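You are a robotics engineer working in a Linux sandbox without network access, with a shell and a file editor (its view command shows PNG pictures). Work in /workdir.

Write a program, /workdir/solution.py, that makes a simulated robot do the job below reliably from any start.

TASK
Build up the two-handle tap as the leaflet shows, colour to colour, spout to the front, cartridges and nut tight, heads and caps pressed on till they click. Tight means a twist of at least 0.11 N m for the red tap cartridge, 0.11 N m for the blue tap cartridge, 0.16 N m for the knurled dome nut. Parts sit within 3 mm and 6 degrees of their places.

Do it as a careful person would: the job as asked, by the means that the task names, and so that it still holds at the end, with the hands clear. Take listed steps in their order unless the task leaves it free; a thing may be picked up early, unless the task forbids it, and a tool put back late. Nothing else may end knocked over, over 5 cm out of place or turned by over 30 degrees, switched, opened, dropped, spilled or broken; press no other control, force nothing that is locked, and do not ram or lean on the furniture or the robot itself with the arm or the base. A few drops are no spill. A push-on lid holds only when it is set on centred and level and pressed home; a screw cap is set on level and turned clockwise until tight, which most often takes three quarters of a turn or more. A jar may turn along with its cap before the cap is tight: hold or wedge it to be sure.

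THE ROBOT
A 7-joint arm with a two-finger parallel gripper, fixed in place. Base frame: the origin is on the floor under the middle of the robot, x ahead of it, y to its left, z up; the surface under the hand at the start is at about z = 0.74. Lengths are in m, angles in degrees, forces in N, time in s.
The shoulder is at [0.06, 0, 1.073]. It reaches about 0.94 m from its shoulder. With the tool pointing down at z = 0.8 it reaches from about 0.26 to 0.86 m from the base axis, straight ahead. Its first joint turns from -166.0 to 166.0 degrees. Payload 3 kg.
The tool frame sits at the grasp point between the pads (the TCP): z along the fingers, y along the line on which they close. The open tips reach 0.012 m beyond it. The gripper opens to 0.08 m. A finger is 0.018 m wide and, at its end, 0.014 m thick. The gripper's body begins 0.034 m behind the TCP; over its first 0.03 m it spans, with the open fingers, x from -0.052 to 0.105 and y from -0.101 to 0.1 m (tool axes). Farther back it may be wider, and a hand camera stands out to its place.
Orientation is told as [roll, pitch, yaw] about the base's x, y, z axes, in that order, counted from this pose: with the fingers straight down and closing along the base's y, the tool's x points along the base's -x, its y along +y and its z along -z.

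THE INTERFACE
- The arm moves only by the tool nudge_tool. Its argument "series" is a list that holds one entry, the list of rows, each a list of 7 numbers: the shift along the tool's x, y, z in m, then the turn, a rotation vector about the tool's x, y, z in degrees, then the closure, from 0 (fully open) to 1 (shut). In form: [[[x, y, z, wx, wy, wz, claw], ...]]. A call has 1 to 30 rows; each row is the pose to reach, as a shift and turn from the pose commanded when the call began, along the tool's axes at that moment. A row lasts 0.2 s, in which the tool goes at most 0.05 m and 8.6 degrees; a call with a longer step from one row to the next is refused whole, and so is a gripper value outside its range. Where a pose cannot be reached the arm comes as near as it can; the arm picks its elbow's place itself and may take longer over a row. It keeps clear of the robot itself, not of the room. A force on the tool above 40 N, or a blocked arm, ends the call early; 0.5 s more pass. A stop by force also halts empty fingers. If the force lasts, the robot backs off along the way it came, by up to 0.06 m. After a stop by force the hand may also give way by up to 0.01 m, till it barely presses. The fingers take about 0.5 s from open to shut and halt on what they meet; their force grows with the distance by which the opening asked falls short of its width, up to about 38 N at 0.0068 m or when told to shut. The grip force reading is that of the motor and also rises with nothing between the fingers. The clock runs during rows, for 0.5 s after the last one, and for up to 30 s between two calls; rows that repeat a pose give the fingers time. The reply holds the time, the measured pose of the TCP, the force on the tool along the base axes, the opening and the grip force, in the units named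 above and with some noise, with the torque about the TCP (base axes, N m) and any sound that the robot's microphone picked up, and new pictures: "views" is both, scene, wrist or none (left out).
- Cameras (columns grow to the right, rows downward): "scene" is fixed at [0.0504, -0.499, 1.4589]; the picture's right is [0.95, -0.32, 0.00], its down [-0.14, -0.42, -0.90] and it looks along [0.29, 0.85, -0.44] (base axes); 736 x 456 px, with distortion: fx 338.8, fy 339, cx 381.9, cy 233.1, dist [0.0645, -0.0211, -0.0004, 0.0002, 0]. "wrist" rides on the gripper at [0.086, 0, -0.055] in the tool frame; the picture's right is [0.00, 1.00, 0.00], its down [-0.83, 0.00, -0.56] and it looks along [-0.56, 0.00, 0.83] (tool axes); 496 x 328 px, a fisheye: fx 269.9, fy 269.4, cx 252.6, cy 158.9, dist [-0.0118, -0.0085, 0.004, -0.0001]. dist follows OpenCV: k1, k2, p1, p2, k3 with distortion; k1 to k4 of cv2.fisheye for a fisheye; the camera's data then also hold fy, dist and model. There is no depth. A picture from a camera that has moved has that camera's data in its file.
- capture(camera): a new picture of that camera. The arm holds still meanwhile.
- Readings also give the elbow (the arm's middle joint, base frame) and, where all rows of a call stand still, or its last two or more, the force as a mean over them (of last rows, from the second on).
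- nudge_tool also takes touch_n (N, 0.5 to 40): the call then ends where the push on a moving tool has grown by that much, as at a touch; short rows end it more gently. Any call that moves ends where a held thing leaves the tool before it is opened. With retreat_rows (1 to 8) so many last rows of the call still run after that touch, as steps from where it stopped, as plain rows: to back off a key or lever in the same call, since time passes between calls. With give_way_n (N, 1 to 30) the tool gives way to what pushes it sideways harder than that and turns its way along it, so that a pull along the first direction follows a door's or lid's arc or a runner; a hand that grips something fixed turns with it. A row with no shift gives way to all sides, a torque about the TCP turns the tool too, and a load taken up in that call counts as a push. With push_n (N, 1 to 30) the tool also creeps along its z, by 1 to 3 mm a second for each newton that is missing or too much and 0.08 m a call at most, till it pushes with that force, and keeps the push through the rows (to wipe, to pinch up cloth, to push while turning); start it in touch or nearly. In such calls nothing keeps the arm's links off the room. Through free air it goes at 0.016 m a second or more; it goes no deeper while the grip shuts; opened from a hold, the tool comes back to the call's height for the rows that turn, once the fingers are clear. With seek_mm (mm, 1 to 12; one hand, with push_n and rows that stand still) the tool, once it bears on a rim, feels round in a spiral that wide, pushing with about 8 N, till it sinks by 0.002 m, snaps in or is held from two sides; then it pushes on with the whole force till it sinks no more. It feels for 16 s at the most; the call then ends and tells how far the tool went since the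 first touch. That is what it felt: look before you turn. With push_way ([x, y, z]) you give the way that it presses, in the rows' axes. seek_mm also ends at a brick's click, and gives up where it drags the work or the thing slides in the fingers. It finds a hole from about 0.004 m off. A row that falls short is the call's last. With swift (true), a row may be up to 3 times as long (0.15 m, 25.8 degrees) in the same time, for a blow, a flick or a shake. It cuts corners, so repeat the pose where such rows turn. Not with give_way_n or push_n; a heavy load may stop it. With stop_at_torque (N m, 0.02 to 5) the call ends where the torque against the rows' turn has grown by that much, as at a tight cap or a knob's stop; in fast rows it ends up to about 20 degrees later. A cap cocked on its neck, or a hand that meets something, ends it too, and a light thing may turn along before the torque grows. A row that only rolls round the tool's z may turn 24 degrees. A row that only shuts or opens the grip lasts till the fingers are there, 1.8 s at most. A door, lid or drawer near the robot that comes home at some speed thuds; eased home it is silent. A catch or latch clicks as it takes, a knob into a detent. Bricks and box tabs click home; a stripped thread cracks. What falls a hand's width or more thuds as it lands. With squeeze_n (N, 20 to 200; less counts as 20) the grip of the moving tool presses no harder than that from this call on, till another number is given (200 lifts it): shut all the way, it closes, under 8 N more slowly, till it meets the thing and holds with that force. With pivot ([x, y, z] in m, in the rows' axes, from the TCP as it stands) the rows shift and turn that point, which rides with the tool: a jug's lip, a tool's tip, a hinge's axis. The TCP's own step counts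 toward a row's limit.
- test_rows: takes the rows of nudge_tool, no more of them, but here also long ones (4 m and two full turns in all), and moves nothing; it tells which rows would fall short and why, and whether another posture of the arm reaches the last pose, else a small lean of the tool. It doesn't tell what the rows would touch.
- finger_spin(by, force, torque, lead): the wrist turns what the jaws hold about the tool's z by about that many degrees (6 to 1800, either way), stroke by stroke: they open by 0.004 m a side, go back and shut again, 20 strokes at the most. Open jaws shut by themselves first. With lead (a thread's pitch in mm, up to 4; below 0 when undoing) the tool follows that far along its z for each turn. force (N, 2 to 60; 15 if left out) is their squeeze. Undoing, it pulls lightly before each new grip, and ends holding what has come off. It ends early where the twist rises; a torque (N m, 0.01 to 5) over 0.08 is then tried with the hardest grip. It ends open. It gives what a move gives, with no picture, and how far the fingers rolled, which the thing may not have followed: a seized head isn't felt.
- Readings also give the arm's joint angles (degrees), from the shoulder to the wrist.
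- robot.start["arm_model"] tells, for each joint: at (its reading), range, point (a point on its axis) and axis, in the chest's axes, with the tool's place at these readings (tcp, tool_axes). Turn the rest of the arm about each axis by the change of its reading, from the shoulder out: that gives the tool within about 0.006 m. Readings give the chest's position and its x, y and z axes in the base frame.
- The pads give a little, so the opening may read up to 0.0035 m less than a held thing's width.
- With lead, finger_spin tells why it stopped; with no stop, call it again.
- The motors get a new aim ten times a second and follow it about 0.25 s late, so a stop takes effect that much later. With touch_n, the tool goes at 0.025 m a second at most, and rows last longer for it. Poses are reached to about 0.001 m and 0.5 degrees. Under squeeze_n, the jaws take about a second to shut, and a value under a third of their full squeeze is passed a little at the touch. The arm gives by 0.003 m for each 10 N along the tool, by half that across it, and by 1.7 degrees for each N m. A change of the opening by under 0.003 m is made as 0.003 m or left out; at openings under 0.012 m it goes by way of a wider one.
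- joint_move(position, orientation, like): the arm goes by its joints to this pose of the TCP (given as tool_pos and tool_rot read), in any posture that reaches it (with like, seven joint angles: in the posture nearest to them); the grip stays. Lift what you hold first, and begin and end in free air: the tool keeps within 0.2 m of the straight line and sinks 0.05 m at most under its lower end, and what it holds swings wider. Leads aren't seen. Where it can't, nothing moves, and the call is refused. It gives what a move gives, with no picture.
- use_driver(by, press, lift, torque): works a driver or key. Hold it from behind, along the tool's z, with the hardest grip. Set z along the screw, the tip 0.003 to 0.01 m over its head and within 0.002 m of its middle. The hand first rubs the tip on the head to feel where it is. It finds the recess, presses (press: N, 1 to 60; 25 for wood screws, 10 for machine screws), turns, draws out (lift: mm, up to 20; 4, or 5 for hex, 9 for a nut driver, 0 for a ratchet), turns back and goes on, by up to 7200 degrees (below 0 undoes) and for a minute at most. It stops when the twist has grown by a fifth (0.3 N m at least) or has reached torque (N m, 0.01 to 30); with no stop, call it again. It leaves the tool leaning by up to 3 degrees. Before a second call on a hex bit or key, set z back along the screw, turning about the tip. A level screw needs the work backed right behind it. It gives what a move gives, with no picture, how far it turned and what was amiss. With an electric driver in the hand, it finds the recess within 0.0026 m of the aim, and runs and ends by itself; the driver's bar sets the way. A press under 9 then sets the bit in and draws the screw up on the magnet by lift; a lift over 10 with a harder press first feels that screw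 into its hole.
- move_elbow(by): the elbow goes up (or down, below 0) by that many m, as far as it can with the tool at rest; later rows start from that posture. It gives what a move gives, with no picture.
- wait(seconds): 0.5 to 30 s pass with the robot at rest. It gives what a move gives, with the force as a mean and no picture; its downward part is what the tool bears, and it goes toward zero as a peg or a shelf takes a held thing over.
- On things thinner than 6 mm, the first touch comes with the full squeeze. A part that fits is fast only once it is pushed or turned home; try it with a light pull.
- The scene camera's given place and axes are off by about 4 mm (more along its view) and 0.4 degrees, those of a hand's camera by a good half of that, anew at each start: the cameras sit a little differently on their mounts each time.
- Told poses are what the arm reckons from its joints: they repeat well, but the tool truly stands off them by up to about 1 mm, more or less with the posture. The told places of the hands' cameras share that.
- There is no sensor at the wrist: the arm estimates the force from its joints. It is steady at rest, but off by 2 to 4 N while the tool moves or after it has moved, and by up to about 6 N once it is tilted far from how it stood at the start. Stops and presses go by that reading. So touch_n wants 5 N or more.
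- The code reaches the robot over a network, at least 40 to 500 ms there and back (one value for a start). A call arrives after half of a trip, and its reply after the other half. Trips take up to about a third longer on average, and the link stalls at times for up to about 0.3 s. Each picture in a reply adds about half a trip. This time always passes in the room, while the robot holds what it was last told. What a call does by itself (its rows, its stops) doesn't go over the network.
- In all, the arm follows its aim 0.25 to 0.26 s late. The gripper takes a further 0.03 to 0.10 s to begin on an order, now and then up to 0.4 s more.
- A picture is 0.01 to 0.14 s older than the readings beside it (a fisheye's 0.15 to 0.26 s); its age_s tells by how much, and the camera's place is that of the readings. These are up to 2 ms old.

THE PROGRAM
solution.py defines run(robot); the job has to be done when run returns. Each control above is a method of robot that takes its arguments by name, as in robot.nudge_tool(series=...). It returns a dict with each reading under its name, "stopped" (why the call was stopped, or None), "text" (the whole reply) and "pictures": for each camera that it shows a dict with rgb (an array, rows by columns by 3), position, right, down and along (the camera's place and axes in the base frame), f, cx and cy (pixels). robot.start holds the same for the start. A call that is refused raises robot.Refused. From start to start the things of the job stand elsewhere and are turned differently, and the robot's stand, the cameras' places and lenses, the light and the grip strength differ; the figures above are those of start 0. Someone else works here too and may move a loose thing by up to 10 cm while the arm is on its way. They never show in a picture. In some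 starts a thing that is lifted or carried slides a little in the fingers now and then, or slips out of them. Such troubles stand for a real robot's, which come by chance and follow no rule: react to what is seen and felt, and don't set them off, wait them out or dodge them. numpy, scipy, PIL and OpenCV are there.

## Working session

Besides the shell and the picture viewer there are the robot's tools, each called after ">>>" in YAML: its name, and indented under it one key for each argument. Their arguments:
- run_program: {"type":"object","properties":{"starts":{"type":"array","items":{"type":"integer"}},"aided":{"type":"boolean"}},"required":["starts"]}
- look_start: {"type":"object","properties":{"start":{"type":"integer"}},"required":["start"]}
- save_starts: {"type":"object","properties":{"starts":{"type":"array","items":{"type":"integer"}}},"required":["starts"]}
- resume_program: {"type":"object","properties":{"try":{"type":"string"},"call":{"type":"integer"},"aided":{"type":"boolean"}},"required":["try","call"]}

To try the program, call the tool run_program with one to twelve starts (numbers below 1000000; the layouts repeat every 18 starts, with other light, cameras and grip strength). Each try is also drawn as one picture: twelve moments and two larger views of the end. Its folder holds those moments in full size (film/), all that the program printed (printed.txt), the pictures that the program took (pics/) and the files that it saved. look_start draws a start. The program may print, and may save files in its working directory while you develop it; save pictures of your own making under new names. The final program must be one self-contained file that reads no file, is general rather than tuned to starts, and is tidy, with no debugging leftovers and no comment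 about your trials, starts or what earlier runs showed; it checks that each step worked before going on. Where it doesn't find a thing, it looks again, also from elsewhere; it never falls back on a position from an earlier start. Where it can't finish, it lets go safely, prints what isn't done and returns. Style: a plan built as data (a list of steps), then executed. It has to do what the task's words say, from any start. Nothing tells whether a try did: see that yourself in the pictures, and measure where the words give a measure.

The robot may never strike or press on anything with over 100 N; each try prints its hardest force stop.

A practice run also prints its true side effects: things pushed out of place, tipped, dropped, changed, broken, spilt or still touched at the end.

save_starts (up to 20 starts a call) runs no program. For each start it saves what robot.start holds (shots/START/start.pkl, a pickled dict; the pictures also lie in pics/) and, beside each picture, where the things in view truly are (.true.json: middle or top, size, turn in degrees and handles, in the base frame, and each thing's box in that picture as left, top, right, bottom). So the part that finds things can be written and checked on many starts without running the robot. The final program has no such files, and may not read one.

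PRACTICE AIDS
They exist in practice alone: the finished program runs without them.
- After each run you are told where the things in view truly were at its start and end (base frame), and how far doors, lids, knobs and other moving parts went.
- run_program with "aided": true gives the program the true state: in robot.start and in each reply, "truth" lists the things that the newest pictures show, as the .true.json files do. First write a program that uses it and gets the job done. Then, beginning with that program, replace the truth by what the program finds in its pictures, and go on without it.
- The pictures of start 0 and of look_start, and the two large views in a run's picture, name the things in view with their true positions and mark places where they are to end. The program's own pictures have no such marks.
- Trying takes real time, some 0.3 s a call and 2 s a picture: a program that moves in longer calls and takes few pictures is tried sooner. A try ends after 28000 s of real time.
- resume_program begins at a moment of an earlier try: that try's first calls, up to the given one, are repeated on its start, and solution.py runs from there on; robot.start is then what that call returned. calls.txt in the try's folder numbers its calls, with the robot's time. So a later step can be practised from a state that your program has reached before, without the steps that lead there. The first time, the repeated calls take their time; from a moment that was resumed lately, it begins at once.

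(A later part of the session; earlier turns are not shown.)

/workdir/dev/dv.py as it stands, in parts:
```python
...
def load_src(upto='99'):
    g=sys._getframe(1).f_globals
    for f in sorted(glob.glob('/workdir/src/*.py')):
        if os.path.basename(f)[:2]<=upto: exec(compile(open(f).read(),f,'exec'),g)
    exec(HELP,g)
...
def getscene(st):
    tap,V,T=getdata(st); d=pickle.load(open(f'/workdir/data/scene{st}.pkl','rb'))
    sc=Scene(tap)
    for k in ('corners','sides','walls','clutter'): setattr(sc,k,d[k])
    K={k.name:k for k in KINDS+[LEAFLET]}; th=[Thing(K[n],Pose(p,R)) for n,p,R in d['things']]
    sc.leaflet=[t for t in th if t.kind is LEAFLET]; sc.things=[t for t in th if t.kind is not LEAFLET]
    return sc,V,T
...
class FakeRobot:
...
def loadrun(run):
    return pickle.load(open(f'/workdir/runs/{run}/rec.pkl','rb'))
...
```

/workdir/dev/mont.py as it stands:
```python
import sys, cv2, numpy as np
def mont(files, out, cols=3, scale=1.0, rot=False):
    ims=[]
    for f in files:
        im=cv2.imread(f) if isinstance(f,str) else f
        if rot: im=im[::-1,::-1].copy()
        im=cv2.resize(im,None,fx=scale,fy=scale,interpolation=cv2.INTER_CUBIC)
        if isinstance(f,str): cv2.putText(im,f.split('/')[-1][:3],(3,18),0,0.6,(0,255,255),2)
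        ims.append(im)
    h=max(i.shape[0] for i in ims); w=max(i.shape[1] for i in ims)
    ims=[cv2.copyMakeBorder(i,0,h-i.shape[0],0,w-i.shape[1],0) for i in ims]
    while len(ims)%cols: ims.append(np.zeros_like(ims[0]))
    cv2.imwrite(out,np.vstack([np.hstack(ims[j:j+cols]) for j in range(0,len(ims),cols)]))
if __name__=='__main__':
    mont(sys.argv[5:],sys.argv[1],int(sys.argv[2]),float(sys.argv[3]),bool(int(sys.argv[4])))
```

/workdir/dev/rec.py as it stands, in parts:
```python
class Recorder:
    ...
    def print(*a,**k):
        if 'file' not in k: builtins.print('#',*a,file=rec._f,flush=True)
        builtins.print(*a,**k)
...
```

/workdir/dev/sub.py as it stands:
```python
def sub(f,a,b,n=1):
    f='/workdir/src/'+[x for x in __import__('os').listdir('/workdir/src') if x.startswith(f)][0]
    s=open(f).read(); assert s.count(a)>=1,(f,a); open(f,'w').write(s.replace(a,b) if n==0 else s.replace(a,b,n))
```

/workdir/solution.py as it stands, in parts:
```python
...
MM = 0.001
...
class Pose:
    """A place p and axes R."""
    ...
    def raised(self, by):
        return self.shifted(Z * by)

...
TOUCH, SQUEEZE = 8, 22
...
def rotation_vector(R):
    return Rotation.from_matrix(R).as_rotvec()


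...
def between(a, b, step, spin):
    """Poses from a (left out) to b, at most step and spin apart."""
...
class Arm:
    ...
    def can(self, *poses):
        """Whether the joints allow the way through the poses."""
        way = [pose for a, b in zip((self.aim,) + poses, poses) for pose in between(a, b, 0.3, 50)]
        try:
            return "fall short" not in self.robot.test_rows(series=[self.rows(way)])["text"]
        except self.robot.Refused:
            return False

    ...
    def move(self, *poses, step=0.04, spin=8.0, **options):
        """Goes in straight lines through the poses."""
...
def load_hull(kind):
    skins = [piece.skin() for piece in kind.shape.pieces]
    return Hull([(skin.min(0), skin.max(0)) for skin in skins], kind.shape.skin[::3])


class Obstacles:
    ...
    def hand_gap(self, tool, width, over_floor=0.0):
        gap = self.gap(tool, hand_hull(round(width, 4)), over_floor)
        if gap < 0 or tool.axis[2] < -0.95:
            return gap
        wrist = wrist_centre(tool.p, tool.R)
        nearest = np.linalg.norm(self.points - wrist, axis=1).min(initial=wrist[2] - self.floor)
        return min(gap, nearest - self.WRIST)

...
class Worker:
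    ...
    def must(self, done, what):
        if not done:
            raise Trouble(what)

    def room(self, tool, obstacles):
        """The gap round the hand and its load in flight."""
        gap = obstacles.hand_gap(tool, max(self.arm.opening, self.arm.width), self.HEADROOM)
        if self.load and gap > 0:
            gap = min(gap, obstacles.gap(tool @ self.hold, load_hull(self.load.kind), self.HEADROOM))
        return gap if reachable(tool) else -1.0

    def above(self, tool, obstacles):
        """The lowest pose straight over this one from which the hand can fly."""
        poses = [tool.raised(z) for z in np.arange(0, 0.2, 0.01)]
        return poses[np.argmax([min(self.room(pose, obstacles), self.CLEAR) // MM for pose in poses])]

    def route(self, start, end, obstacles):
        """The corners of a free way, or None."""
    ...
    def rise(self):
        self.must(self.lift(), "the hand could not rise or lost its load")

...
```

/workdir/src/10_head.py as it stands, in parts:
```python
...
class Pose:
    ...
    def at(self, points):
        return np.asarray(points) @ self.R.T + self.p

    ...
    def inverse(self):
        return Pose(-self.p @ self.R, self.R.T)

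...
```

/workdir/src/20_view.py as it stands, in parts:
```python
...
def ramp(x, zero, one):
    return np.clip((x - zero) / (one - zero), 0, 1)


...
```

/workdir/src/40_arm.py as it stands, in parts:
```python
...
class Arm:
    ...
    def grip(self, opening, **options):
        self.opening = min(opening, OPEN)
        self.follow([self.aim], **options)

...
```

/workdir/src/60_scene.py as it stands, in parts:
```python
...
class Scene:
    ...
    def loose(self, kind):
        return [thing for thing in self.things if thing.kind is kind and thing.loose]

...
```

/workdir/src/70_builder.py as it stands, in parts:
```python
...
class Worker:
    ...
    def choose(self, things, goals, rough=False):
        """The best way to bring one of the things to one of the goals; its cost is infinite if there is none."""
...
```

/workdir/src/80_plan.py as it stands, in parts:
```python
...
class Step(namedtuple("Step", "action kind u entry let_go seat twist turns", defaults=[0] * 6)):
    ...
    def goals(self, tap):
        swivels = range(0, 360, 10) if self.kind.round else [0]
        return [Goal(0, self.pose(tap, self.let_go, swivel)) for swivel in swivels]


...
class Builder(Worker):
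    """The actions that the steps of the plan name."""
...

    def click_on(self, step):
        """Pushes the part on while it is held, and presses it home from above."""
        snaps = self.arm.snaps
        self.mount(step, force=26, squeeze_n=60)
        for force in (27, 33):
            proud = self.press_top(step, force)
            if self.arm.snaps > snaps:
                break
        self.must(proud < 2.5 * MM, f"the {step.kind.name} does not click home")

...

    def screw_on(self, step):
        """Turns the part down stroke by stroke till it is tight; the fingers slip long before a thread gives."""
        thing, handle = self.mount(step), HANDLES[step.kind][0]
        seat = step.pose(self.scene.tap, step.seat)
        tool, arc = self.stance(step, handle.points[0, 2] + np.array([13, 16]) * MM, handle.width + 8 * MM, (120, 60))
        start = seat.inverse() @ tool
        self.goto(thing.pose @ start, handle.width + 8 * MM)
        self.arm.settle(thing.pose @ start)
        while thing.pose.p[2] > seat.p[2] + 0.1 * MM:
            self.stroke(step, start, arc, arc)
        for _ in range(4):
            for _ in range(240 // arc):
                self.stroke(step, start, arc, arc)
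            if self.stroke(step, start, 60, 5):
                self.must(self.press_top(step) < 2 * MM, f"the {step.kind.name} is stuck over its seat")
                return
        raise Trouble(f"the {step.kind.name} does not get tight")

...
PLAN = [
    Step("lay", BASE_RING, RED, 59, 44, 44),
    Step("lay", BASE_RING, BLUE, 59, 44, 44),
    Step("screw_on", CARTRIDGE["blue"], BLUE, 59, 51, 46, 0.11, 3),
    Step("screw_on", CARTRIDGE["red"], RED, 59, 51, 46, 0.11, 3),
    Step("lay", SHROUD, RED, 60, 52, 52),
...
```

```bash
cd /workdir; for r in runs/0*/; do if [ -f $r/trace.txt ] && ! grep -q "CHAOS\|chaos" $r/solution.py; then if grep -q "left the tool\|SLID" $r/trace.txt; then echo "== $r"; grep -B3 -A1 "left the tool" $r/trace.txt | cut -c1-200; fi; fi; done | head -120; cat dev/chaos.py
```

```text
== runs/030_start16/
== runs/030_start8/
357 nudge_tool series=5rows claw0.36 touch_n=8 t503.3 p[0.0213, 0.4473, 0.7706] r[-0.1, -5.2, 164.9] F[1.5, -0.9, 1.7] Tz0.03 w0.0511 j[92, 22, 4, 146, 18, 11, -87] 
358 nudge_tool series=3rows claw0.36 touch_n=8 t504.5 p[0.021, 0.4474, 0.7646] r[0.0, -5.2, 164.9] F[0.0, 0.1, 0.1] Tz0.23 w0.0511 j[92, 24, 4, 145, 18, 10, -87] 
359 nudge_tool series=1rows claw1.00 squeeze_n=200 t506.0 p[0.021, 0.4473, 0.7646] r[-0.2, -4.8, 165.0] F[0.8, 0.7, 0.2] Tz0.18 w0.04 j[92, 24, 4, 145, 17, 10, -86] mean force: [0.49, 0.38, 0.09]
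360 nudge_tool series=2rows claw1.00 touch_n=20.0 t509.3 p[0.0207, 0.4473, 0.8339] r[-0.2, -4.8, 165.1] F[0.5, -0.3, -1.9] Tz-0.2 w0.0 j[94, 11, 1, 148, 12, 20, -82] stopped in row 2: the held thing l
# HELD valve shroud [-14.13  80.4   68.66] 171
# Trying again, as the hand could not rise (stopped in row 2: the held thing left the tool; the commanded pose is now the measured one).
# >> free_hand [501s]
== runs/031_start8/
10 nudge_tool series=1rows claw1.00 t514.0 p[0.0212, 0.447, 0.8097] r[-0.2, -4.8, 165.0] F[1.8, 0.1, -0.4] Tz-0.05 w0.0403 j[94, 15, 2, 147, 14, 16, -83] 
#   SLID valve shroud call 10 [8.23 0.01 2.63] 7 w 0.0403
# 514.0 0.8097 [ 9.   -0.05 10.99] 7 0.0403 0.0  None
11 nudge_tool series=1rows claw1.00 t514.6 p[0.021, 0.4472, 0.8109] r[-0.2, -4.8, 165.0] F[1.6, -0.5, -0.4] Tz-0.07 w0.0 j[94, 15, 2, 147, 14, 16, -83] stopped in row 1: the held thing left the tool; 
#   SLID valve shroud call 11 [-8.89 61.77 44.2 ] 161 w 0.0
== runs/035_start11/
== runs/035_start5/
== runs/035_start8/
== runs/036_start0/
244 nudge_tool series=5rows claw0.36 touch_n=8 t357.5 p[0.4171, 0.265, 0.7694] r[-0.1, 0.0, 56.4] F[0.7, 0.8, 0.9] Tz0.14 w0.051 j[29, 22, 6, 146, -10, 12, -12] 
245 nudge_tool series=3rows claw0.36 touch_n=8 t358.7 p[0.417, 0.265, 0.7628] r[0.0, 0.0, 56.9] F[0.3, 0.2, 0.0] Tz-0.04 w0.051 j[29, 24, 5, 145, -10, 12, -12] 
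246 nudge_tool series=1rows claw1.00 squeeze_n=22 t360.1 p[0.417, 0.2649, 0.7628] r[0.0, 0.0, 56.9] F[0.2, -0.1, 0.2] Tz-0.04 w0.0396 j[29, 24, 5, 145, -10, 12, -12] mean force: [0.17, 0.12, 0.12]
247 nudge_tool series=2rows claw1.00 touch_n=20.0 t363.4 p[0.4172, 0.2651, 0.8292] r[-0.1, -0.1, 56.8] F[1.2, -0.5, 0.2] Tz-0.09 w0.0249 j[26, 12, 10, 148, -6, 21, -16] stopped in row 2: the held thin
# HELD valve shroud [  8.08 -27.16  66.09] 179
== runs/036_start1/
244 nudge_tool series=2rows claw1.00 touch_n=20.0 t368.7 p[0.2217, 0.3991, 0.8324] r[0.1, 0.1, 87.8] F[2.3, 1.0, -0.5] Tz0.01 w0.0405 j[50, 10, 16, 150, -8, 20, -14] 
# HELD valve shroud [ 0.03 -0.34 -0.69] 0
245 test_rows series=3rows claw1.00  every row is in reach
246 nudge_tool series=9rows claw1.00 t370.8 p[0.2729, 0.5312, 0.8728] r[0.1, 0.4, 105.5] F[1.1, 0.5, 0.3] Tz0.0 w0.0225 j[52, 22, 16, 122, -10, 38, -30] heard: thud | stopped in row 7: the held thing 
# Trying again, as the hand was stopped in flight.
--
562 nudge_tool series=2rows claw1.00 touch_n=20.0 t728.4 p[0.1999, 0.5041, 0.8326] r[0.0, 0.0, 94.4] F[1.6, 0.5, -1.9] Tz-0.09 w0.0398 j[93, 21, -17, 132, 13, 28, -29] 
# HELD valve shroud [ 2.71  0.06 -0.59] 180
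563 test_rows series=5rows claw1.00  every row is in reach
564 nudge_tool series=13rows claw1.00 t730.7 p[0.3206, 0.5553, 0.8924] r[0.3, 0.1, 102.8] F[1.1, 0.8, -0.1] Tz0.04 w0.016 j[85, 26, -21, 113, 14, 44, -47] heard: thud | stopped in row 7: the held thin
# HELD valve shroud [-69.85  -5.55  77.06] 0
--
628 nudge_tool series=5rows claw0.36 touch_n=8 t802.0 p[0.2203, 0.5455, 0.7683] r[-0.1, -0.2, 93.6] F[0.8, 0.0, -1.2] Tz0.11 w0.051 j[68, 34, 5, 121, -7, 25, -15] 
629 nudge_tool series=2rows claw0.36 touch_n=8 t803.0 p[0.2212, 0.5455, 0.7627] r[0.2, 0.2, 93.6] F[1.9, 0.1, 1.0] Tz0.25 w0.051 j[68, 35, 5, 121, -7, 25, -15] 
630 nudge_tool series=1rows claw1.00 squeeze_n=22 t804.3 p[0.2213, 0.5455, 0.7628] r[0.2, 0.2, 93.6] F[1.8, 0.2, 1.4] Tz0.24 w0.04 j[68, 35, 5, 121, -7, 25, -15] mean force: [1.68, 0.04, 1.43]
631 nudge_tool series=2rows claw1.00 touch_n=20.0 t806.0 p[0.2212, 0.5449, 0.7929] r[0.2, 0.1, 93.6] F[1.5, 0.1, -0.6] Tz-0.18 w0.0255 j[67, 31, 6, 122, -6, 28, -16] stopped in row 1: the held thing l
# HELD valve shroud [ 5.46  0.39 29.82] 180
== runs/036_start2/
== runs/036_start3/
== runs/037_start0/
13 nudge_tool series=1rows claw1.00 t371.1 p[0.417, 0.2652, 0.8148] r[0.0, 0.0, 56.9] F[0.8, -0.1, 1.2] Tz0.0 w0.0402 j[26, 14, 9, 147, -7, 19, -15] 
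#   SLID valve shroud call 13 [ 0.21 -0.95 36.65] 1 w 0.0402
# 12 371.1 75 [-0.38 -0.95 43.8 ] tilt 1 w 0.0402 g 0.1 None 
14 nudge_tool series=1rows claw1.00 t371.7 p[0.4172, 0.2652, 0.816] r[0.0, 0.0, 56.9] F[0.6, 0.0, 1.6] Tz-0.1 w0.0231 j[26, 14, 9, 147, -7, 19, -15] stopped in row 1: the held thing left the tool; the
#   SLID valve shroud call 14 [-2.92 -9.41 52.85] 0 w 0.0231
# 13 371.7 76 [-3.51 -9.41 60.  ] tilt 0 w 0.0231 g 0.2 None stopped in row 1: the held thing left the tool; th
15 nudge_tool series=1rows claw1.00 t372.5 p[0.4175, 0.2654, 0.8203] r[-0.1, -0.1, 56.8] F[-0.4, 1.0, 0.4] Tz-0.15 w0.0 j[26, 13, 9, 148, -6, 19, -16] 
== runs/038_start0/
1 nudge_tool series=1rows claw0.55 squeeze_n=22 t359.9 p[0.4169, 0.2652, 0.7629] r[0.0, 0.0, 56.9] F[0.2, 0.3, 0.0] Tz-0.04 w0.0399 j[29, 24, 5, 145, -10, 12, -12] mean force: [0.17, 0.12, 0.11]
# HELD valve shroud [-0.68 -0.48 -0.25] 0
# g 359.9 23 [-1.27 -0.48  6.9 ] tilt 0 w 0.0399 g 19.0 None 
2 nudge_tool series=2rows claw0.55 touch_n=20 t363.1 p[0.4172, 0.2655, 0.8286] r[-0.1, -0.1, 56.9] F[0.4, -0.8, 0.0] Tz-0.04 w0.036 j[26, 12, 10, 148, -6, 21, -16] stopped in row 2: the held thing lef
#   SLID valve shroud call 2 [20.35 56.8  65.32] 0 w 0.036
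# up 363.1 89 [19.76 56.8  72.47] tilt 0 w 0.036 g 0.2 None stopped in row 2: the held thing left the tool; th
3 nudge_tool series=4rows claw0.55 t364.5 p[0.5168, 0.1651, 0.8278] r[0.1, 0.0, 56.9] F[0.5, 0.3, 1.0] Tz-0.09 w0.036 j[13, 16, 6, 140, -4, 24, -34] 
== runs/039_start0/
105 test_rows series=2rows claw1.00  every row is in reach
106 nudge_tool series=3rows claw1.00 t122.7 p[0.5623, 0.0494, 0.8156] r[0.1, 0.1, 55.7] F[0.5, 1.4, 0.9] Tz-0.23 w0.0348 j[20, 21, -13, 136, 11, 24, -58] 
# HELD glide ring [-0.04 -0.74 -0.64] 0
107 nudge_tool series=2rows claw1.00 touch_n=8 t125.0 p[0.5617, 0.0481, 0.7735] r[-0.3, 0.1, 55.6] F[1.4, -0.9, 0.9] Tz-0.2 w0.024 j[18, 27, -10, 135, 13, 19, -60] stopped in row 2: the held thing lef
#   SLID glide ring call 107 [-0.84  7.72 20.22] 0 w 0.024
== runs/039_start1/
# HELD base ring [-0.69  0.4  -1.  ] 0
# >> put_down  [218s]
168 test_rows series=4rows claw1.00  every row is in reach
169 nudge_tool series=13rows claw1.00 t225.1 p[0.1436, 0.682, 0.8608] r[-0.2, 5.1, 90.6] F[1.9, 0.3, -0.2] Tz-0.09 w0.0182 j[78, 41, 6, 89, -6, 55, -4] heard: thud | stopped in row 9: the held thing l
# HELD base ring [  9.33 -32.82  98.7 ] 22
== runs/039_start16/
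== runs/039_start8/
275 nudge_tool series=5rows claw0.33 touch_n=8 t346.6 p[0.3048, 0.4453, 0.7647] r[0.0, -0.1, 71.4] F[1.6, -0.6, 1.3] Tz0.21 w0.0544 j[80, 30, -16, 133, 23, 20, -27] 
276 nudge_tool series=3rows claw0.33 touch_n=8 t347.8 p[0.3044, 0.4452, 0.7587] r[0.0, 0.0, 70.9] F[1.0, 0.1, 1.7] Tz0.09 w0.0544 j[80, 31, -15, 132, 24, 19, -27] 
277 nudge_tool series=1rows claw1.00 squeeze_n=22 t349.1 p[0.3052, 0.4453, 0.7588] r[0.0, 0.0, 70.9] F[0.8, 0.6, 1.0] Tz0.08 w0.0429 j[80, 31, -15, 132, 24, 19, -27] mean force: [0.93, 0.37, 1.23]
278 nudge_tool series=2rows claw1.00 touch_n=20.0 t351.2 p[0.3045, 0.4449, 0.7973] r[-0.2, 0.3, 70.9] F[0.2, 0.4, -2.0] Tz-0.2 w0.0189 j[82, 25, -19, 134, 19, 24, -23] stopped in row 2: the held thing
# HELD red tap head [ 1.65 -6.32 38.58] 0
== runs/042_start0/
118 nudge_tool series=5rows claw0.61 touch_n=8 t143.0 p[0.4389, 0.3956, 0.7817] r[0.1, 0.1, 96.1] F[1.1, -0.3, 0.9] Tz0.01 w0.0306 j[42, 30, 4, 126, -5, 24, -46] 
119 nudge_tool series=2rows claw0.61 touch_n=8 t144.0 p[0.4382, 0.3961, 0.7767] r[0.1, 0.1, 96.1] F[2.0, 0.0, 1.2] Tz-0.07 w0.0306 j[42, 31, 4, 126, -5, 24, -46] 
120 nudge_tool series=1rows claw1.00 squeeze_n=22 t146.0 p[0.4381, 0.3961, 0.7766] r[0.1, 0.1, 96.1] F[1.7, -0.1, 1.3] Tz-0.07 w0.0186 j[42, 31, 4, 126, -5, 24, -46] mean force: [1.76, -0.08, 1.16]
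121 nudge_tool series=2rows claw1.00 touch_n=20.0 t147.8 p[0.4378, 0.3962, 0.8098] r[0.0, 0.0, 96.1] F[0.0, 0.6, 1.0] Tz-0.09 w0.0066 j[41, 26, 5, 127, -5, 27, -46] stopped in row 2: the held thing le
# HELD blue tap cartridge [-0.25 -0.22 32.47] 0
--
261 nudge_tool series=5rows claw0.61 touch_n=8 t341.7 p[0.4804, 0.353, 0.7832] r[-0.1, 0.0, 69.9] F[0.3, -0.6, 2.2] Tz0.0 w0.0309 j[21, 31, 17, 125, -21, 26, -15] 
262 nudge_tool series=3rows claw0.61 touch_n=8 t342.9 p[0.4806, 0.3536, 0.7762] r[0.2, 0.0, 70.2] F[1.7, -0.1, 2.2] Tz-0.02 w0.0309 j[21, 32, 17, 125, -21, 25, -16] 
263 nudge_tool series=1rows claw1.00 squeeze_n=22 t344.3 p[0.4805, 0.3536, 0.7763] r[0.2, 0.0, 70.2] F[1.4, 0.0, 2.1] Tz-0.01 w0.021 j[21, 32, 17, 125, -21, 25, -16] mean force: [1.46, -0.03, 2.14]
264 nudge_tool series=2rows claw1.00 touch_n=20.0 t345.9 p[0.4808, 0.3535, 0.7987] r[0.2, 0.0, 70.3] F[1.3, 0.0, 1.8] Tz-0.13 w0.0108 j[20, 29, 19, 126, -20, 28, -17] stopped in row 1: the held thing 
# HELD red tap cartridge [ 0.2  -0.55 21.67] 0
== runs/042_start1/
333 nudge_tool series=3rows claw0.60 touch_n=8 t492.1 p[0.2936, 0.5462, 0.7597] r[-0.1, 0.0, 77.0] F[1.7, -0.6, 1.0] Tz0.14 w0.0318 j[55, 39, 11, 115, -15, 28, 0] 
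334 nudge_tool series=1rows claw1.00 squeeze_n=22 t493.4 p[0.2937, 0.5462, 0.7598] r[-0.1, 0.0, 77.0] F[1.7, -0.5, 1.0] Tz0.15 w0.0206 j[55, 39, 11, 115, -15, 28, 0] mean force: [1.68, -0.52, 1.02]
# >> put_down  [539s]
335 nudge_tool series=2rows claw1.00 touch_n=20.0 t496.9 p[0.2933, 0.5459, 0.8292] r[-0.1, -0.1, 77.1] F[1.9, 0.3, -1.0] Tz-0.04 w0.0087 j[53, 30, 14, 117, -12, 34, -2] stopped in row 2: the held thin
# HELD red index cap [ 1.47  0.02 69.2 ] 0
== runs/042_start6/
== runs/042_start8/
161 nudge_tool series=2rows claw1.00 touch_n=20.0 t187.2 p[0.0704, 0.5255, 0.8236] r[-0.2, 0.2, 138.9] F[1.5, -0.2, -3.1] Tz-0.06 w0.0477 j[94, 22, -4, 132, 3, 27, -52] 
# HELD base ring [ 0.65  0.03 -0.1 ] 0
162 test_rows series=2rows claw1.00  every row is in reach
163 nudge_tool series=6rows claw1.00 t189.2 p[0.2232, 0.6067, 0.8278] r[-0.1, 0.5, 130.8] F[-0.2, -0.4, -1.1] Tz-0.13 w0.0129 j[82, 34, -7, 109, 6, 38, -60] stopped in row 5: the held thing left the t
# HELD base ring [-11.59  78.14  54.87] 57
== runs/045_start0/
== runs/045_start4/
== runs/045_start7/
== runs/045_start8/
79 nudge_tool series=2rows claw1.00 touch_n=20.0 t84.5 p[0.0799, 0.7332, 0.8231] r[-0.4, 0.1, 48.4] F[-0.2, -0.1, -3.0] Tz-0.19 w0.0477 j[100, 52, -16, 78, 16, 52, 32] 
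# HELD base ring [ 0.6   0.63 -0.26] 0
80 test_rows series=3rows claw1.00  every row is in reach
81 nudge_tool series=11rows claw1.00 t87.5 p[0.243, 0.6362, 0.8276] r[-0.4, -0.3, 121.3] F[1.6, 0.5, 0.5] Tz-0.2 w0.0129 j[79, 38, -6, 101, 6, 40, -51] stopped in row 11: the held thing left the tool;
# HELD base ring [-30.71  46.09  65.09] 23
--
357 nudge_tool series=2rows claw1.00 touch_n=20.0 t470.5 p[0.1046, 0.6407, 0.8367] r[0.3, -0.2, 116.1] F[1.8, -0.6, -2.4] Tz-0.26 w0.0211 j[78, 35, 9, 106, -7, 40, -26] 
# HELD red tap cartridge [-0.2   0.23 -0.8 ] 0
358 test_rows series=2rows claw1.00  every row is in reach
359 nudge_tool series=4rows claw1.00 t472.2 p[0.2597, 0.6256, 0.8487] r[0.6, -0.3, 121.1] F[0.7, -1.4, -0.1] Tz0.06 w0.0 j[64, 36, 10, 102, -7, 43, -44] stopped in row 4: the held thing left the tool;
# HELD red tap cartridge [-33.1  118.16  91.61] 94
--
_dice=np.random.default_rng(); _dropped={}
_approach=Worker.approach
def _chaos(self,goal,opening=None):
    k=self.load and self.load.kind
    if k and _dropped.get(k,0)<k.count and goal.p[2]>0.80:
        _dropped[k]=_dropped.get(k,0)+1
        if _dice.random()<(0.55 if k in (SHROUD,NUT,*HEAD.values(),*CAP.values()) else 0.12):
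            arm,obstacles=self.arm,self.scene.obstacles([self.load]); self.rise()
            corners=self.route(arm.aim,self.above(goal,obstacles),obstacles)
            if corners:
                way=[p for a,b in zip([arm.aim]+corners,corners) for p in between(a,b,0.02,8)]
                arm.follow(way[:_dice.integers(1,len(way)+1)])
                for _ in range(6):
                    t=arm.aim.turned(turn(arm.aim.R[:,1],_dice.uniform(-40,40)))
                    if self.room(t.raised(0.01),obstacles)>0.005 and arm.can(t.raised(0.01)): arm.move(t.raised(0.01)); break
                print('DROP',k.name,'call',arm.robot._n,(self.scene.tap.local(arm.tool.p)*1e3).round())
                arm.grip(arm.width+6*MM); arm.follow([arm.aim]*3)
                raise Trouble('dropped')
    return _approach(self,goal,opening)
Worker.approach=_chaos
```

```bash
cd /workdir; cat > dev/looks.py <<'EOF'
import json,glob,os,sys,numpy as np
run,x,y,yaw,lo,hi=sys.argv[1],*map(float,sys.argv[2:]); tap=np.array([x,y])
c,s=np.cos(np.radians(yaw)),np.sin(np.radians(yaw))
for f in sorted(glob.glob(f'runs/{run}/pics/*_wrist.json'),key=lambda f:int(os.path.basename(f).split('_')[0])):
    n=int(os.path.basename(f).split('_')[0]); d=json.load(open(f))
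    if not lo<=n<=hi: continue
    p=np.array(d['position']); a=np.array(d['along']); g=p+a*(0.75-p[2])/a[2]; q=g[:2]-tap
    print(n,'h',round(p[2]-0.74,2),round(1e3*(c*q[0]+s*q[1])),round(1e3*(-s*q[0]+c*q[1])),end=' | ')
print()
EOF
python dev/looks.py 050_start105 0.725 0.301 -45 240 620; echo; python dev/looks.py 050_start101 0.35 0.725 0 400 560
```

```text
240 h 0.18 -330 62 | 243 h 0.13 -272 14 | 350 h 0.17 -177 -7 | 354 h 0.15 -176 -9 | 358 h 0.17 -175 -8 | 362 h 0.15 -176 -8 | 368 h 0.16 -217 31 | 371 h 0.14 -177 -8 | 387 h 0.17 -220 -100 | 391 h 0.16 -220 -100 | 395 h 0.17 -220 -100 | 399 h 0.16 -220 -100 | 416 h 0.16 -276 -110 | 419 h 0.13 -217 -99 | 433 h 0.31 244 -50 | 438 h 0.31 247 -55 | 442 h 0.31 218 -120 | 446 h 0.32 0 -170 | 450 h 0.32 -220 -170 | 454 h 0.34 -328 -102 | 458 h 0.36 -330 79 | 462 h 0.36 -301 77 | 466 h 0.34 -303 -62 | 470 h 0.31 -103 -106 | 475 h 0.25 -1 -6 | 479 h 0.22 -213 -96 | 483 h 0.2 -219 -89 | 487 h 0.22 -225 -94 | 491 h 0.2 -232 -101 | 496 h 0.22 -368 -119 | 500 h 0.2 -376 -114 | 504 h 0.22 -381 -120 | 508 h 0.21 -384 -129 | 512 h 0.22 -378 -32 | 516 h 0.2 -386 -26 | 520 h 0.22 -391 -34 | 524 h 0.2 -394 -41 | 529 h 0.22 -368 -205 | 533 h 0.2 -376 -200 | 537 h 0.22 -381 -206 | 541 h 0.2 -384 -215 | 545 h 0.22 -378 59 | 549 h 0.21 -385 65 | 553 h 0.22 -390 57 | 557 h 0.2 -395 50 | 561 h 0.19 -473 -102 | 566 h 0.18 -472 -115 | 570 h 0.2 -468 -189 | 574 h 0.18 -471 -203 | 578 h 0.19 -476 5 | 582 h 0.18 -477 -8 | 603 h 0.31 248 -56 | 607 h 0.31 219 -122 | 611 h 0.32 0 -171 | 615 h 0.32 -220 -171 | 620 h 0.34 -329 -102 | 

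408 h 0.13 -299 157 | 412 h 0.18 -304 155 | 418 h 0.08 -287 245 | 431 h 0.3 245 -51 | 435 h 0.3 247 -54 | 439 h 0.29 218 -122 | 443 h 0.32 -1 -172 | 447 h 0.32 -220 -170 | 451 h 0.34 -329 -104 | 455 h 0.36 -330 78 | 459 h 0.36 -302 75 | 463 h 0.34 -304 -62 | 467 h 0.31 -102 -105 | 471 h 0.25 -2 -5 | 476 h 0.17 -300 158 | 480 h 0.22 -306 156 | 484 h 0.14 -203 153 | 488 h 0.13 -210 154 | 493 h 0.18 -217 154 | 515 h 0.3 245 -52 | 519 h 0.3 250 -55 | 523 h 0.29 218 -123 | 527 h 0.32 0 -171 | 532 h 0.32 -219 -171 | 536 h 0.34 -327 -102 | 540 h 0.35 -329 78 | 544 h 0.36 -301 75 | 548 h 0.35 -304 -62 | 552 h 0.31 -99 -106 | 556 h 0.25 1 -6 | 560 h 0.18 -202 153 | 
```

```bash
cd /workdir; for r in runs/04[0-9]*/ runs/03[5-9]*/; do [ -f $r/trace.txt ] && grep -q "passed its limit" $r/trace.txt && { echo "== $r"; grep -B2 -A1 "passed its limit" $r/trace.txt | cut -c1-270; }; done; echo; grep -h SLID runs/03[5-9]*/trace.txt runs/04[0-8]*/trace.txt | awk '{print}' | head -70
```

```text
== runs/042_start6/
656 test_rows series=2rows claw1.00  every row is in reach
657 nudge_tool series=5rows claw1.00 t934.5 p[0.2605, 0.5745, 0.8845] r[-0.2, 0.0, 100.8] F[1.9, 1.8, -1.3] Tz0.04 w0.0 j[88, 26, -18, 114, 11, 42, -37] 
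658 nudge_tool series=21rows claw1.00 touch_n=27 t938.6 p[0.2593, 0.5754, 0.8668] r[-0.1, 0.1, 101.0] F[2.2, -0.5, 0.4] Tz0.14 w0.0 j[87, 28, -17, 114, 12, 40, -38] heard: snap | stopped in row 18: the force on the tool passed its limit at 50 N (the readings are from af
#   proud red head 0.9 [ 2.2 -0.5  0.4] 1
== runs/045_start4/
546 nudge_tool series=3rows claw1.00 touch_n=8 t893.5 p[0.4903, 0.5248, 0.863] r[0.4, 0.0, 74.0] F[0.1, -0.8, 0.0] Tz0.08 w0.0433 j[42, 38, 10, 96, -8, 47, -18] 
547 nudge_tool series=7rows claw1.00 touch_n=6 t895.4 p[0.4906, 0.5249, 0.8554] r[0.3, 0.0, 74.0] F[-1.1, -2.0, 1.9] Tz0.07 w0.0433 j[42, 38, 10, 96, -8, 46, -18] stopped in row 6: the force on the tool changed by as much as was asked; the commanded pose now lies on the
548 nudge_tool series=8rows claw1.00 push_n=26 push_way=[-0.0, -0.00523596383141958, 0.9999862922474267] seek_mm=4 squeeze_n=60 t898.5 p[0.4906, 0.5249, 0.8446] r[-0.2, 0.1, 74.0] F[1.1, 0.2, 2.0] Tz0.15 w0.0433 j[42, 39, 10, 96, -9, 45, -18] mean force: [-0.46, -2.89, 
549 nudge_tool series=1rows claw1.00 touch_n=6 t899.5 p[0.4907, 0.5249, 0.8446] r[0.4, 0.2, 74.0] F[2.0, -0.6, 1.1] Tz0.11 w0.0433 j[42, 40, 10, 96, -9, 46, -18] 
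== runs/049_start2/
862 nudge_tool series=5rows claw0.33 touch_n=8 t1394.3 p[0.2718, 0.4299, 0.7649] r[0.1, -0.1, 83.7] F[1.2, -1.6, 2.7] Tz0.29 w0.0538 j[58, 26, 4, 139, -7, 15, -15] 
863 nudge_tool series=3rows claw0.33 touch_n=8 t1395.8 p[0.272, 0.43, 0.7586] r[0.1, -0.1, 83.7] F[0.9, -0.8, 1.6] Tz0.3 w0.0538 j[58, 27, 4, 139, -7, 14, -15] 
864 nudge_tool series=1rows claw1.00 squeeze_n=22 t1397.2 p[0.2719, 0.4297, 0.7587] r[0.1, -0.1, 83.7] F[0.5, -0.9, 1.1] Tz0.18 w0.0428 j[58, 27, 4, 139, -7, 14, -15] mean force: [0.72, -0.99, 2.49] | stopped in row 1: the force on the tool passed its limit at 40 N (the
# >> put_down  [1392s]
== runs/049_start5/
1478 nudge_tool series=5rows claw0.33 touch_n=8 t2326.0 p[0.5546, -0.0522, 0.7633] r[0.0, -0.2, 3.9] F[2.7, 0.4, 0.6] Tz0.24 w0.0536 j[4, 28, -8, 135, 13, 17, -20] 
1479 nudge_tool series=3rows claw0.33 touch_n=8 t2327.4 p[0.5549, -0.0519, 0.7576] r[0.0, -0.2, 3.9] F[2.6, 1.1, 2.0] Tz0.25 w0.0536 j[4, 29, -8, 135, 13, 16, -20] 
1480 nudge_tool series=1rows claw1.00 squeeze_n=22 t2328.6 p[0.5548, -0.0521, 0.7577] r[0.2, -0.3, 4.0] F[1.3, 2.0, 0.8] Tz0.23 w0.0433 j[3, 29, -7, 135, 14, 16, -20] mean force: [2.12, 1.56, 3.51] | stopped in row 1: the force on the tool passed its limit at 40 N (the 
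1481 nudge_tool series=2rows claw1.00 touch_n=20.0 t2332.3 p[0.5544, -0.052, 0.8279] r[0.2, -0.3, 4.0] F[2.1, 0.0, -0.7] Tz0.22 w0.0433 j[6, 18, -11, 138, 9, 25, -16] 

#   SLID swivel spout call 464 [ 0.63 -1.1   2.28] 2 w 0.0348
#   SLID swivel spout call 465 [ 1.19 -1.98  0.67] -1 w 0.0348
#   SLID glide ring call 439 [-0.02  0.15 -1.78] 8 w 0.0344
#   SLID base ring call 87 [0.2  0.69 1.77] 0 w 0.0477
#   SLID valve shroud call 297 [ 0.15 -0.16  0.76] -1 w 0.0392
#   SLID swivel spout call 435 [-1.65 -4.75  0.17] -1 w 0.0348
#   SLID valve shroud call 567 [-27.55 -25.82  11.81] 180 w 0.0
#   SLID valve shroud call 568 [-27.26 -25.47  -0.99] 180 w 0.0
#   SLID valve shroud call 632 [ 5.73  0.38 69.71] 180 w 0.0
#   SLID valve shroud call 635 [-33.87  -3.53  11.89] 180 w 0.0
#   SLID valve shroud call 636 [-33.47  -3.22  -1.5 ] 180 w 0.0
#   SLID knurled dome nut call 761 [-0.66  0.27 -1.31] 4 w 0.0357
#   SLID knurled dome nut call 762 [-0.12  0.39 -1.11] -1 w 0.0354
#   SLID swivel spout call 411 [-1.46  3.51  2.03] 2 w 0.0347
#   SLID swivel spout call 412 [-0.62  3.03 -0.43] 0 w 0.0347
#   SLID blue tap head call 637 [ -1.11  -0.65 -16.27] -1 w 0.0425
#   SLID valve shroud call 13 [ 0.21 -0.95 36.65] 1 w 0.0402
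#   SLID valve shroud call 14 [-2.92 -9.41 52.85] 0 w 0.0231
#   SLID valve shroud call 15 [-2.49 -9.15 57.18] 0 w 0.0
#   SLID valve shroud call 2 [20.35 56.8  65.32] 0 w 0.036
#   SLID valve shroud call 3 [ -9.49 194.81  64.99] 0 w 0.036
#   SLID valve shroud call 4 [20.13 56.78 65.76] 0 w 0.036
#   SLID valve shroud call 5 [ -9.19 195.09  65.39] 0 w 0.036
#   SLID valve shroud call 6 [19.8  56.15 64.76] 0 w 0.036
#   SLID glide ring call 107 [-0.84  7.72 20.22] 0 w 0.024
#   SLID swivel spout call 407 [-239.33 -594.89  131.84] -7 w 0.0801
#   SLID swivel spout call 411 [ 424.55 -403.64  361.39] -12 w 0.0801
#   SLID swivel spout call 419 [-152.03 -686.23  238.57] -8 w 0.0801
#   SLID swivel spout call 423 [-706.21 -371.73  130.38] -14 w 0.0801
#   SLID glide ring call 386 [47.36 41.55 34.14] 0 w 0.0797
#   SLID red tap cartridge call 409 [-10.62  37.5   76.6 ] -3 w 0.0797
#   SLID red tap cartridge call 410 [-8.3  44.91 75.95] 12 w 0.0797
#   SLID blue tap cartridge call 392 [ 37.89 -15.89  16.75] 12 w 0.0795
#   SLID valve shroud call 456 [36.35 -6.17 -6.77] 90 w 0.0801
#   SLID blue tap cartridge call 378 [ 52.64 -18.59  13.12] 12 w 0.0799
#   SLID knurled dome nut call 399 [29.15 -2.65  0.72] 79 w 0.0799
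#   SLID knurled dome nut call 400 [31.49 -2.97 -0.11] 90 w 0.0799
#   SLID blue index cap call 421 [83.42 -0.78  1.48] 90 w 0.0799
#   SLID blue tap head call 808 [ 0.05  0.28 -1.07] -4 w 0.0428
#   SLID blue tap head call 810 [  4.6   -0.4  -21.79] -83 w 0.0421
#   SLID knurled dome nut call 500 [-5.47 -0.16 -1.92] 2 w 0.0357
#   SLID knurled dome nut call 501 [ -3.27  -1.16 -10.53] 0 w 0.0351
#   SLID knurled dome nut call 428 [ 1.75  0.31 -4.21] -1 w 0.0348
#   SLID glide ring call 301 [ 0.84  0.04 -0.02] 4 w 0.0346
#   SLID base ring call 82 [-30.98  45.95  40.09] 23 w 0.0
#   SLID red tap cartridge call 360 [-30.8  120.36  67.01] 102 w 0.0
#   SLID glide ring call 634 [ 0.32  0.17 23.25] 0 w 0.0222
#   SLID red index cap call 726 [ 0.17 -3.6  33.39] 0 w 0.0
#   SLID blue tap head call 1015 [ 0.13  0.53 -0.16] 3 w 0.0425
#   SLID blue tap head call 1016 [ 0.72  0.62 -0.37] -1 w 0.0425
#   SLID knurled dome nut call 92 [-2.55  0.17  0.2 ] 0 w 0.0346
#   SLID knurled dome nut call 674 [-2.93 -0.58 -0.7 ] 56 w 0.0345
```

```bash
cd /workdir/dev; cp -r ../src ../old/src_h; cp ../solution.py ../old/solution_050.py; cat > e3.py <<'EOF'
from sub import sub
sub('40','''    def move(self, *poses, step=0.04, spin=8.0, **options):
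        """Goes in straight lines through the poses."""
        way = []
        for a, b in zip((self.aim,) + poses, poses):
            way += way[-1:] + between(a, b, step, spin)
''','''    def move(self, *poses, step=0.04, spin=8.0, halts=1, **options):
        """Goes in straight lines through the poses, and halts for so many rows at each corner."""
        way = []
        for a, b in zip((self.aim,) + poses, poses):
            way += way[-1:] * halts + between(a, b, step, spin)
''')
sub('70','''    CLEAR, HEADROOM, SLID = 0.012, 0.062, 0.025
''','''    CLEAR, HEADROOM, LOW, SLID = 0.012, 0.062, 0.014, 0.025
''')
sub('70','''    def room(self, tool, obstacles):
        """The gap round the hand and its load in flight."""
        gap = obstacles.hand_gap(tool, max(self.arm.opening, self.arm.width), self.HEADROOM)
        if self.load and gap > 0:
            gap = min(gap, obstacles.gap(tool @ self.hold, load_hull(self.load.kind), self.HEADROOM))
''','''    def room(self, tool, obstacles, headroom=HEADROOM):
        """The gap round the hand and its load in flight."""
        gap = obstacles.hand_gap(tool, max(self.arm.opening, self.arm.width), headroom)
        if self.load and gap > 0:
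            gap = min(gap, obstacles.gap(tool @ self.hold, load_hull(self.load.kind), headroom))
''')
sub('70','''    def lift(self):
''','''    def low_way(self, goal, obstacles):
        """Poses along a free way to over the goal that hug the things below, so that a load can't fall far; or None."""
        start = self.above(self.arm.aim, obstacles)
        corners = self.route(start, self.above(goal, obstacles), obstacles)
        if not corners:
            return None
        poses = [start] + [pose for a, b in zip([start] + corners, corners) for pose in between(a, b, 8 * MM, 4)]
        high, low = np.array([pose.p[2] for pose in poses]), []
        for pose in poses:
            while self.room(pose.raised(-4 * MM), obstacles, self.LOW) >= self.CLEAR - 3 * MM:
                pose = pose.raised(-4 * MM)
            low.append(pose.p[2])
        low[0], low[-1] = max(low[0], self.arm.aim.p[2]), max(low[-1], goal.p[2])
        along = np.cumsum([0] + [np.linalg.norm((b.p - a.p)[:2]) + 0.1 * np.linalg.norm(rotation_vector(b.R @ a.R.T))
                                 for a, b in zip(poses, poses[1:])])
        heights = np.minimum(high, np.max(low - 2.5 * abs(along - along[:, None]), 1))
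        way = [Pose([*pose.p[:2], z], pose.R) for pose, z, ahead in zip(poses, heights, np.diff(along, append=1))
               if ahead > 0.01 * MM]
        return way if self.arm.can(*way[::len(way) // 8 + 1], way[-1]) else None

    def lift(self):
''')
sub('70','''    def approach(self, goal, opening=None):
        """Rises, sets the jaws, flies over the goal and feels its way down to it; false at a touch."""
        arm, obstacles = self.arm, self.scene.obstacles([self.load])
        self.rise()
        if opening is not None:
''','''    def fly(self, goal, opening, obstacles):
        """Rises, sets the jaws and flies over the goal."""
        arm = self.arm
        self.rise()
        if opening is not None:
''')
sub('70','''        self.must(arm.move(*corners), "the hand was stopped in flight or lost its load")
        return end.p[2] < goal.p[2] + MM or arm.move(goal, touch_n=TOUCH)
''','''        self.must(arm.move(*corners), "the hand was stopped in flight or lost its load")

    def approach(self, goal, opening=None):
        """Goes over the goal, low and slowly with a load, and feels its way down to it; false at a touch."""
        arm, obstacles = self.arm, self.scene.obstacles([self.load])
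        way = self.load and self.low_way(goal, obstacles)
        if way:
            self.must(arm.move(*way, step=0.02, spin=4.5, halts=0, touch_n=2.5 * TOUCH),
                      f"the {self.load.kind.name} slipped out or met something on its way")
        else:
            self.fly(goal, opening, obstacles)
        return arm.aim.p[2] < goal.p[2] + 1.5 * MM or arm.move(goal, touch_n=TOUCH)
''')
EOF
python e3.py; sed -n 60,120p dv.py
```

```text
    for n,p,R,loose in d['things']:
        th.append(Thing(K[n],Pose(p,R))); th[-1].loose=loose
    sc.leaflet=[t for t in th if t.kind is LEAFLET]; sc.things=[t for t in th if t.kind is not LEAFLET]
    sc.falls={K[n]:p for n,p in d.get('falls',{}).items()}
    w.load=th[d['load']] if d['load'] is not None else None; w.hold=Pose(*d['hold']) if d['hold'] else None; w.arm.opening=d['opening']
    return w
'''
HELP+='''
def picview(run,n,cam=None,width=0.08):
    d=json.load(open(f'/workdir/runs/{run}/pics/{n:03d}_wrist.json')); d['rgb']=cv2.imread(f'/workdir/runs/{run}/pics/{n:03d}_wrist.png')[:,:,::-1].copy()
    v=View(d); nominal=Pose(CAMERA,np.array([[0,1,0],unit([-0.83,0,-0.56]),unit([-0.56,0,0.83])]).T)
    return View(d,cam or Camera(),v.told@nominal.inverse(),width)
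'''
HELP+='''
def scene_of(d):
    sc=Scene(Pose(*d['tap']))
    for k in ('corners','sides','walls','clutter'): setattr(sc,k,d[k])
    K={k.name:k for k in KINDS+[LEAFLET]}; th=[]
    for n,p,R,loose in d['things']:
        th.append(Thing(K[n],Pose(p,R))); th[-1].loose=loose
    sc.leaflet=[t for t in th if t.kind is LEAFLET]; sc.things=[t for t in th if t.kind is not LEAFLET]
    return sc
'''
HELP+='''
def plan_picture(sc,marks=(),name='/workdir/dev/m.png'):
    im=np.full((800,1200,3),255,np.uint8); f=lambda p:(int((p[0]-sc.tap.p[0])*1000+600),int(350-(p[1]-sc.tap.p[1])*1000))
    P=sc.obstacles().points
    for p in P[np.argsort(P[:,2])]:
        h=min((p[2]-0.74)/0.15,1); cv2.circle(im,f(p),1,(int(255*(1-h)),int(200*(1-abs(2*h-1))),int(255*h)),-1)
    for p in sc.clutter: cv2.circle(im,f(p),0,(0,0,0),-1)
    cv2.polylines(im,[np.array([f(p) for p in sc.corners])],True,(0,0,0))
    for p in marks: cv2.circle(im,f(p),5,(255,0,255),2)
    cv2.circle(im,f(SHOULDER),500,(200,200,200)); cv2.circle(im,f(SHOULDER),700,(200,200,200))
    cv2.imwrite(name,im)
'''
```

```bash
cd /workdir/dev; cat > t_low.py <<'EOF'
from dv import *; load_src()
import collections
start=loadrun('049_start2')['start']
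tot=collections.defaultdict(lambda:np.zeros(5)); ims=[]
def harm(w,way):
    P=[p for a,b in zip(way,way[1:]) for p in between(a,b,0.004,3)]
    sk=w.load.kind.shape.skin; h=np.array([(p@w.hold).at(sk)[:,2].min()-0.74 for p in P]); xyz=np.array([(p@w.hold).at(w.load.kind.middle) for p in P])
    ds=np.r_[0,np.linalg.norm(np.diff(xyz,axis=0),axis=1)]
    gap=min(w.room(p,obs,0) for p in P[len(P)//5:])
    return ds.sum(),(ds*ramp(h,0.02,0.07)).sum(),np.c_[np.cumsum(np.r_[0,np.linalg.norm(np.diff(xyz[:,:2],axis=0),axis=1)]),h],gap
for st in map(int,sys.argv[1:]):
    sc,V,T=getscene(st); w=Builder(FakeRobot(start)); w.scene=sc
    for step in PLAN:
        if step.action not in ('lay','screw_on','click_on'): continue
        w.load=None
        way=w.choose(sc.loose(step.kind),step.goals(sc.tap)); th=way.thing
        if way.grip:
            w.load,w.hold=th,way.grip.tool.inverse()@th.pose; w.arm.aim=way.grip.tool; w.arm.opening=0; w.arm.width=way.grip.handle.width
            obs=sc.obstacles([th]); goal=(way.goal.pose@w.hold.inverse()).raised((step.entry-step.let_go)*MM+0.016)
            a,b=w.above(w.arm.aim,obs),w.above(goal,obs); c=w.route(a,b,obs); t=time.time(); lw=w.low_way(goal,obs); t=time.time()-t
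            if c and lw:
                o=harm(w,[w.arm.aim,a,*c,goal]); n=harm(w,[w.arm.aim,*lw,goal]); tot[step.kind.name.split()[-1]]+=[1,o[0],o[1],n[0],n[1]]
                if n[3]<0.005 or t>1.5: print(st,step.kind.name,'gap',round(n[3]*1e3,1),'t',round(t,1))
                im=np.full((200,400,3),255,np.uint8)
                for q,col in ((o[2],(0,0,255)),(n[2],(0,160,0))): cv2.polylines(im,[np.int32(q*[800,-1000]+[10,190])],False,col,2)
                cv2.putText(im,f'{st} {step.kind.name}',(200,190),0,0.5,(0,0,0)); ims.append(im)
            else: print(st,step.kind.name,'none',bool(c))
        th.pose,th.loose=step.pose(sc.tap,step.seat),False
for k,v in tot.items(): print(k,v[0],v[1:]/v[0]*1e3)
mont(ims[:28],'/workdir/dev/m.png',4)
EOF
OMP_NUM_THREADS=1 python t_low.py 11 15 0 3 6
```

```text
11 shroud gap -15.7 t 0.1
11 shroud gap -15.7 t 0.3
11 glide ring gap 3.6 t 0.3
11 spout gap 3.6 t 0.1
11 red head gap -0.7 t 0.1
15 shroud gap -15.7 t 0.1
15 shroud gap -15.7 t 0.3
15 glide ring gap 3.6 t 0.2
15 spout gap 3.6 t 0.2
15 glide ring gap 3.6 t 0.3
0 shroud gap -15.7 t 0.1
0 shroud gap -15.7 t 0.3
0 glide ring gap 3.6 t 0.2
0 glide ring gap 3.6 t 0.1
0 dome nut gap 5.0 t 0.1
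3 shroud gap -15.7 t 0.1
3 shroud gap -15.7 t 0.2
3 glide ring gap 3.6 t 0.2
6 shroud gap -15.7 t 0.1
6 shroud gap -15.7 t 0.4
6 glide ring gap 3.6 t 0.2
6 spout gap 3.6 t 0.2
6 glide ring gap 3.6 t 0.2
6 red head gap 4.4 t 0.1
ring 18.0 [398.84 358.79 371.24 231.34]
cartridge 9.0 [382.95 343.83 357.3  242.76]
shroud 10.0 [461.69 421.73 449.22 278.71]
spout 3.0 [379.65 342.69 409.55 285.98]
nut 5.0 [321.77 281.82 275.66 221.99]
head 10.0 [441.64 401.73 383.88 337.57]
cap 8.0 [303.17 263.06 279.05 236.32]
```

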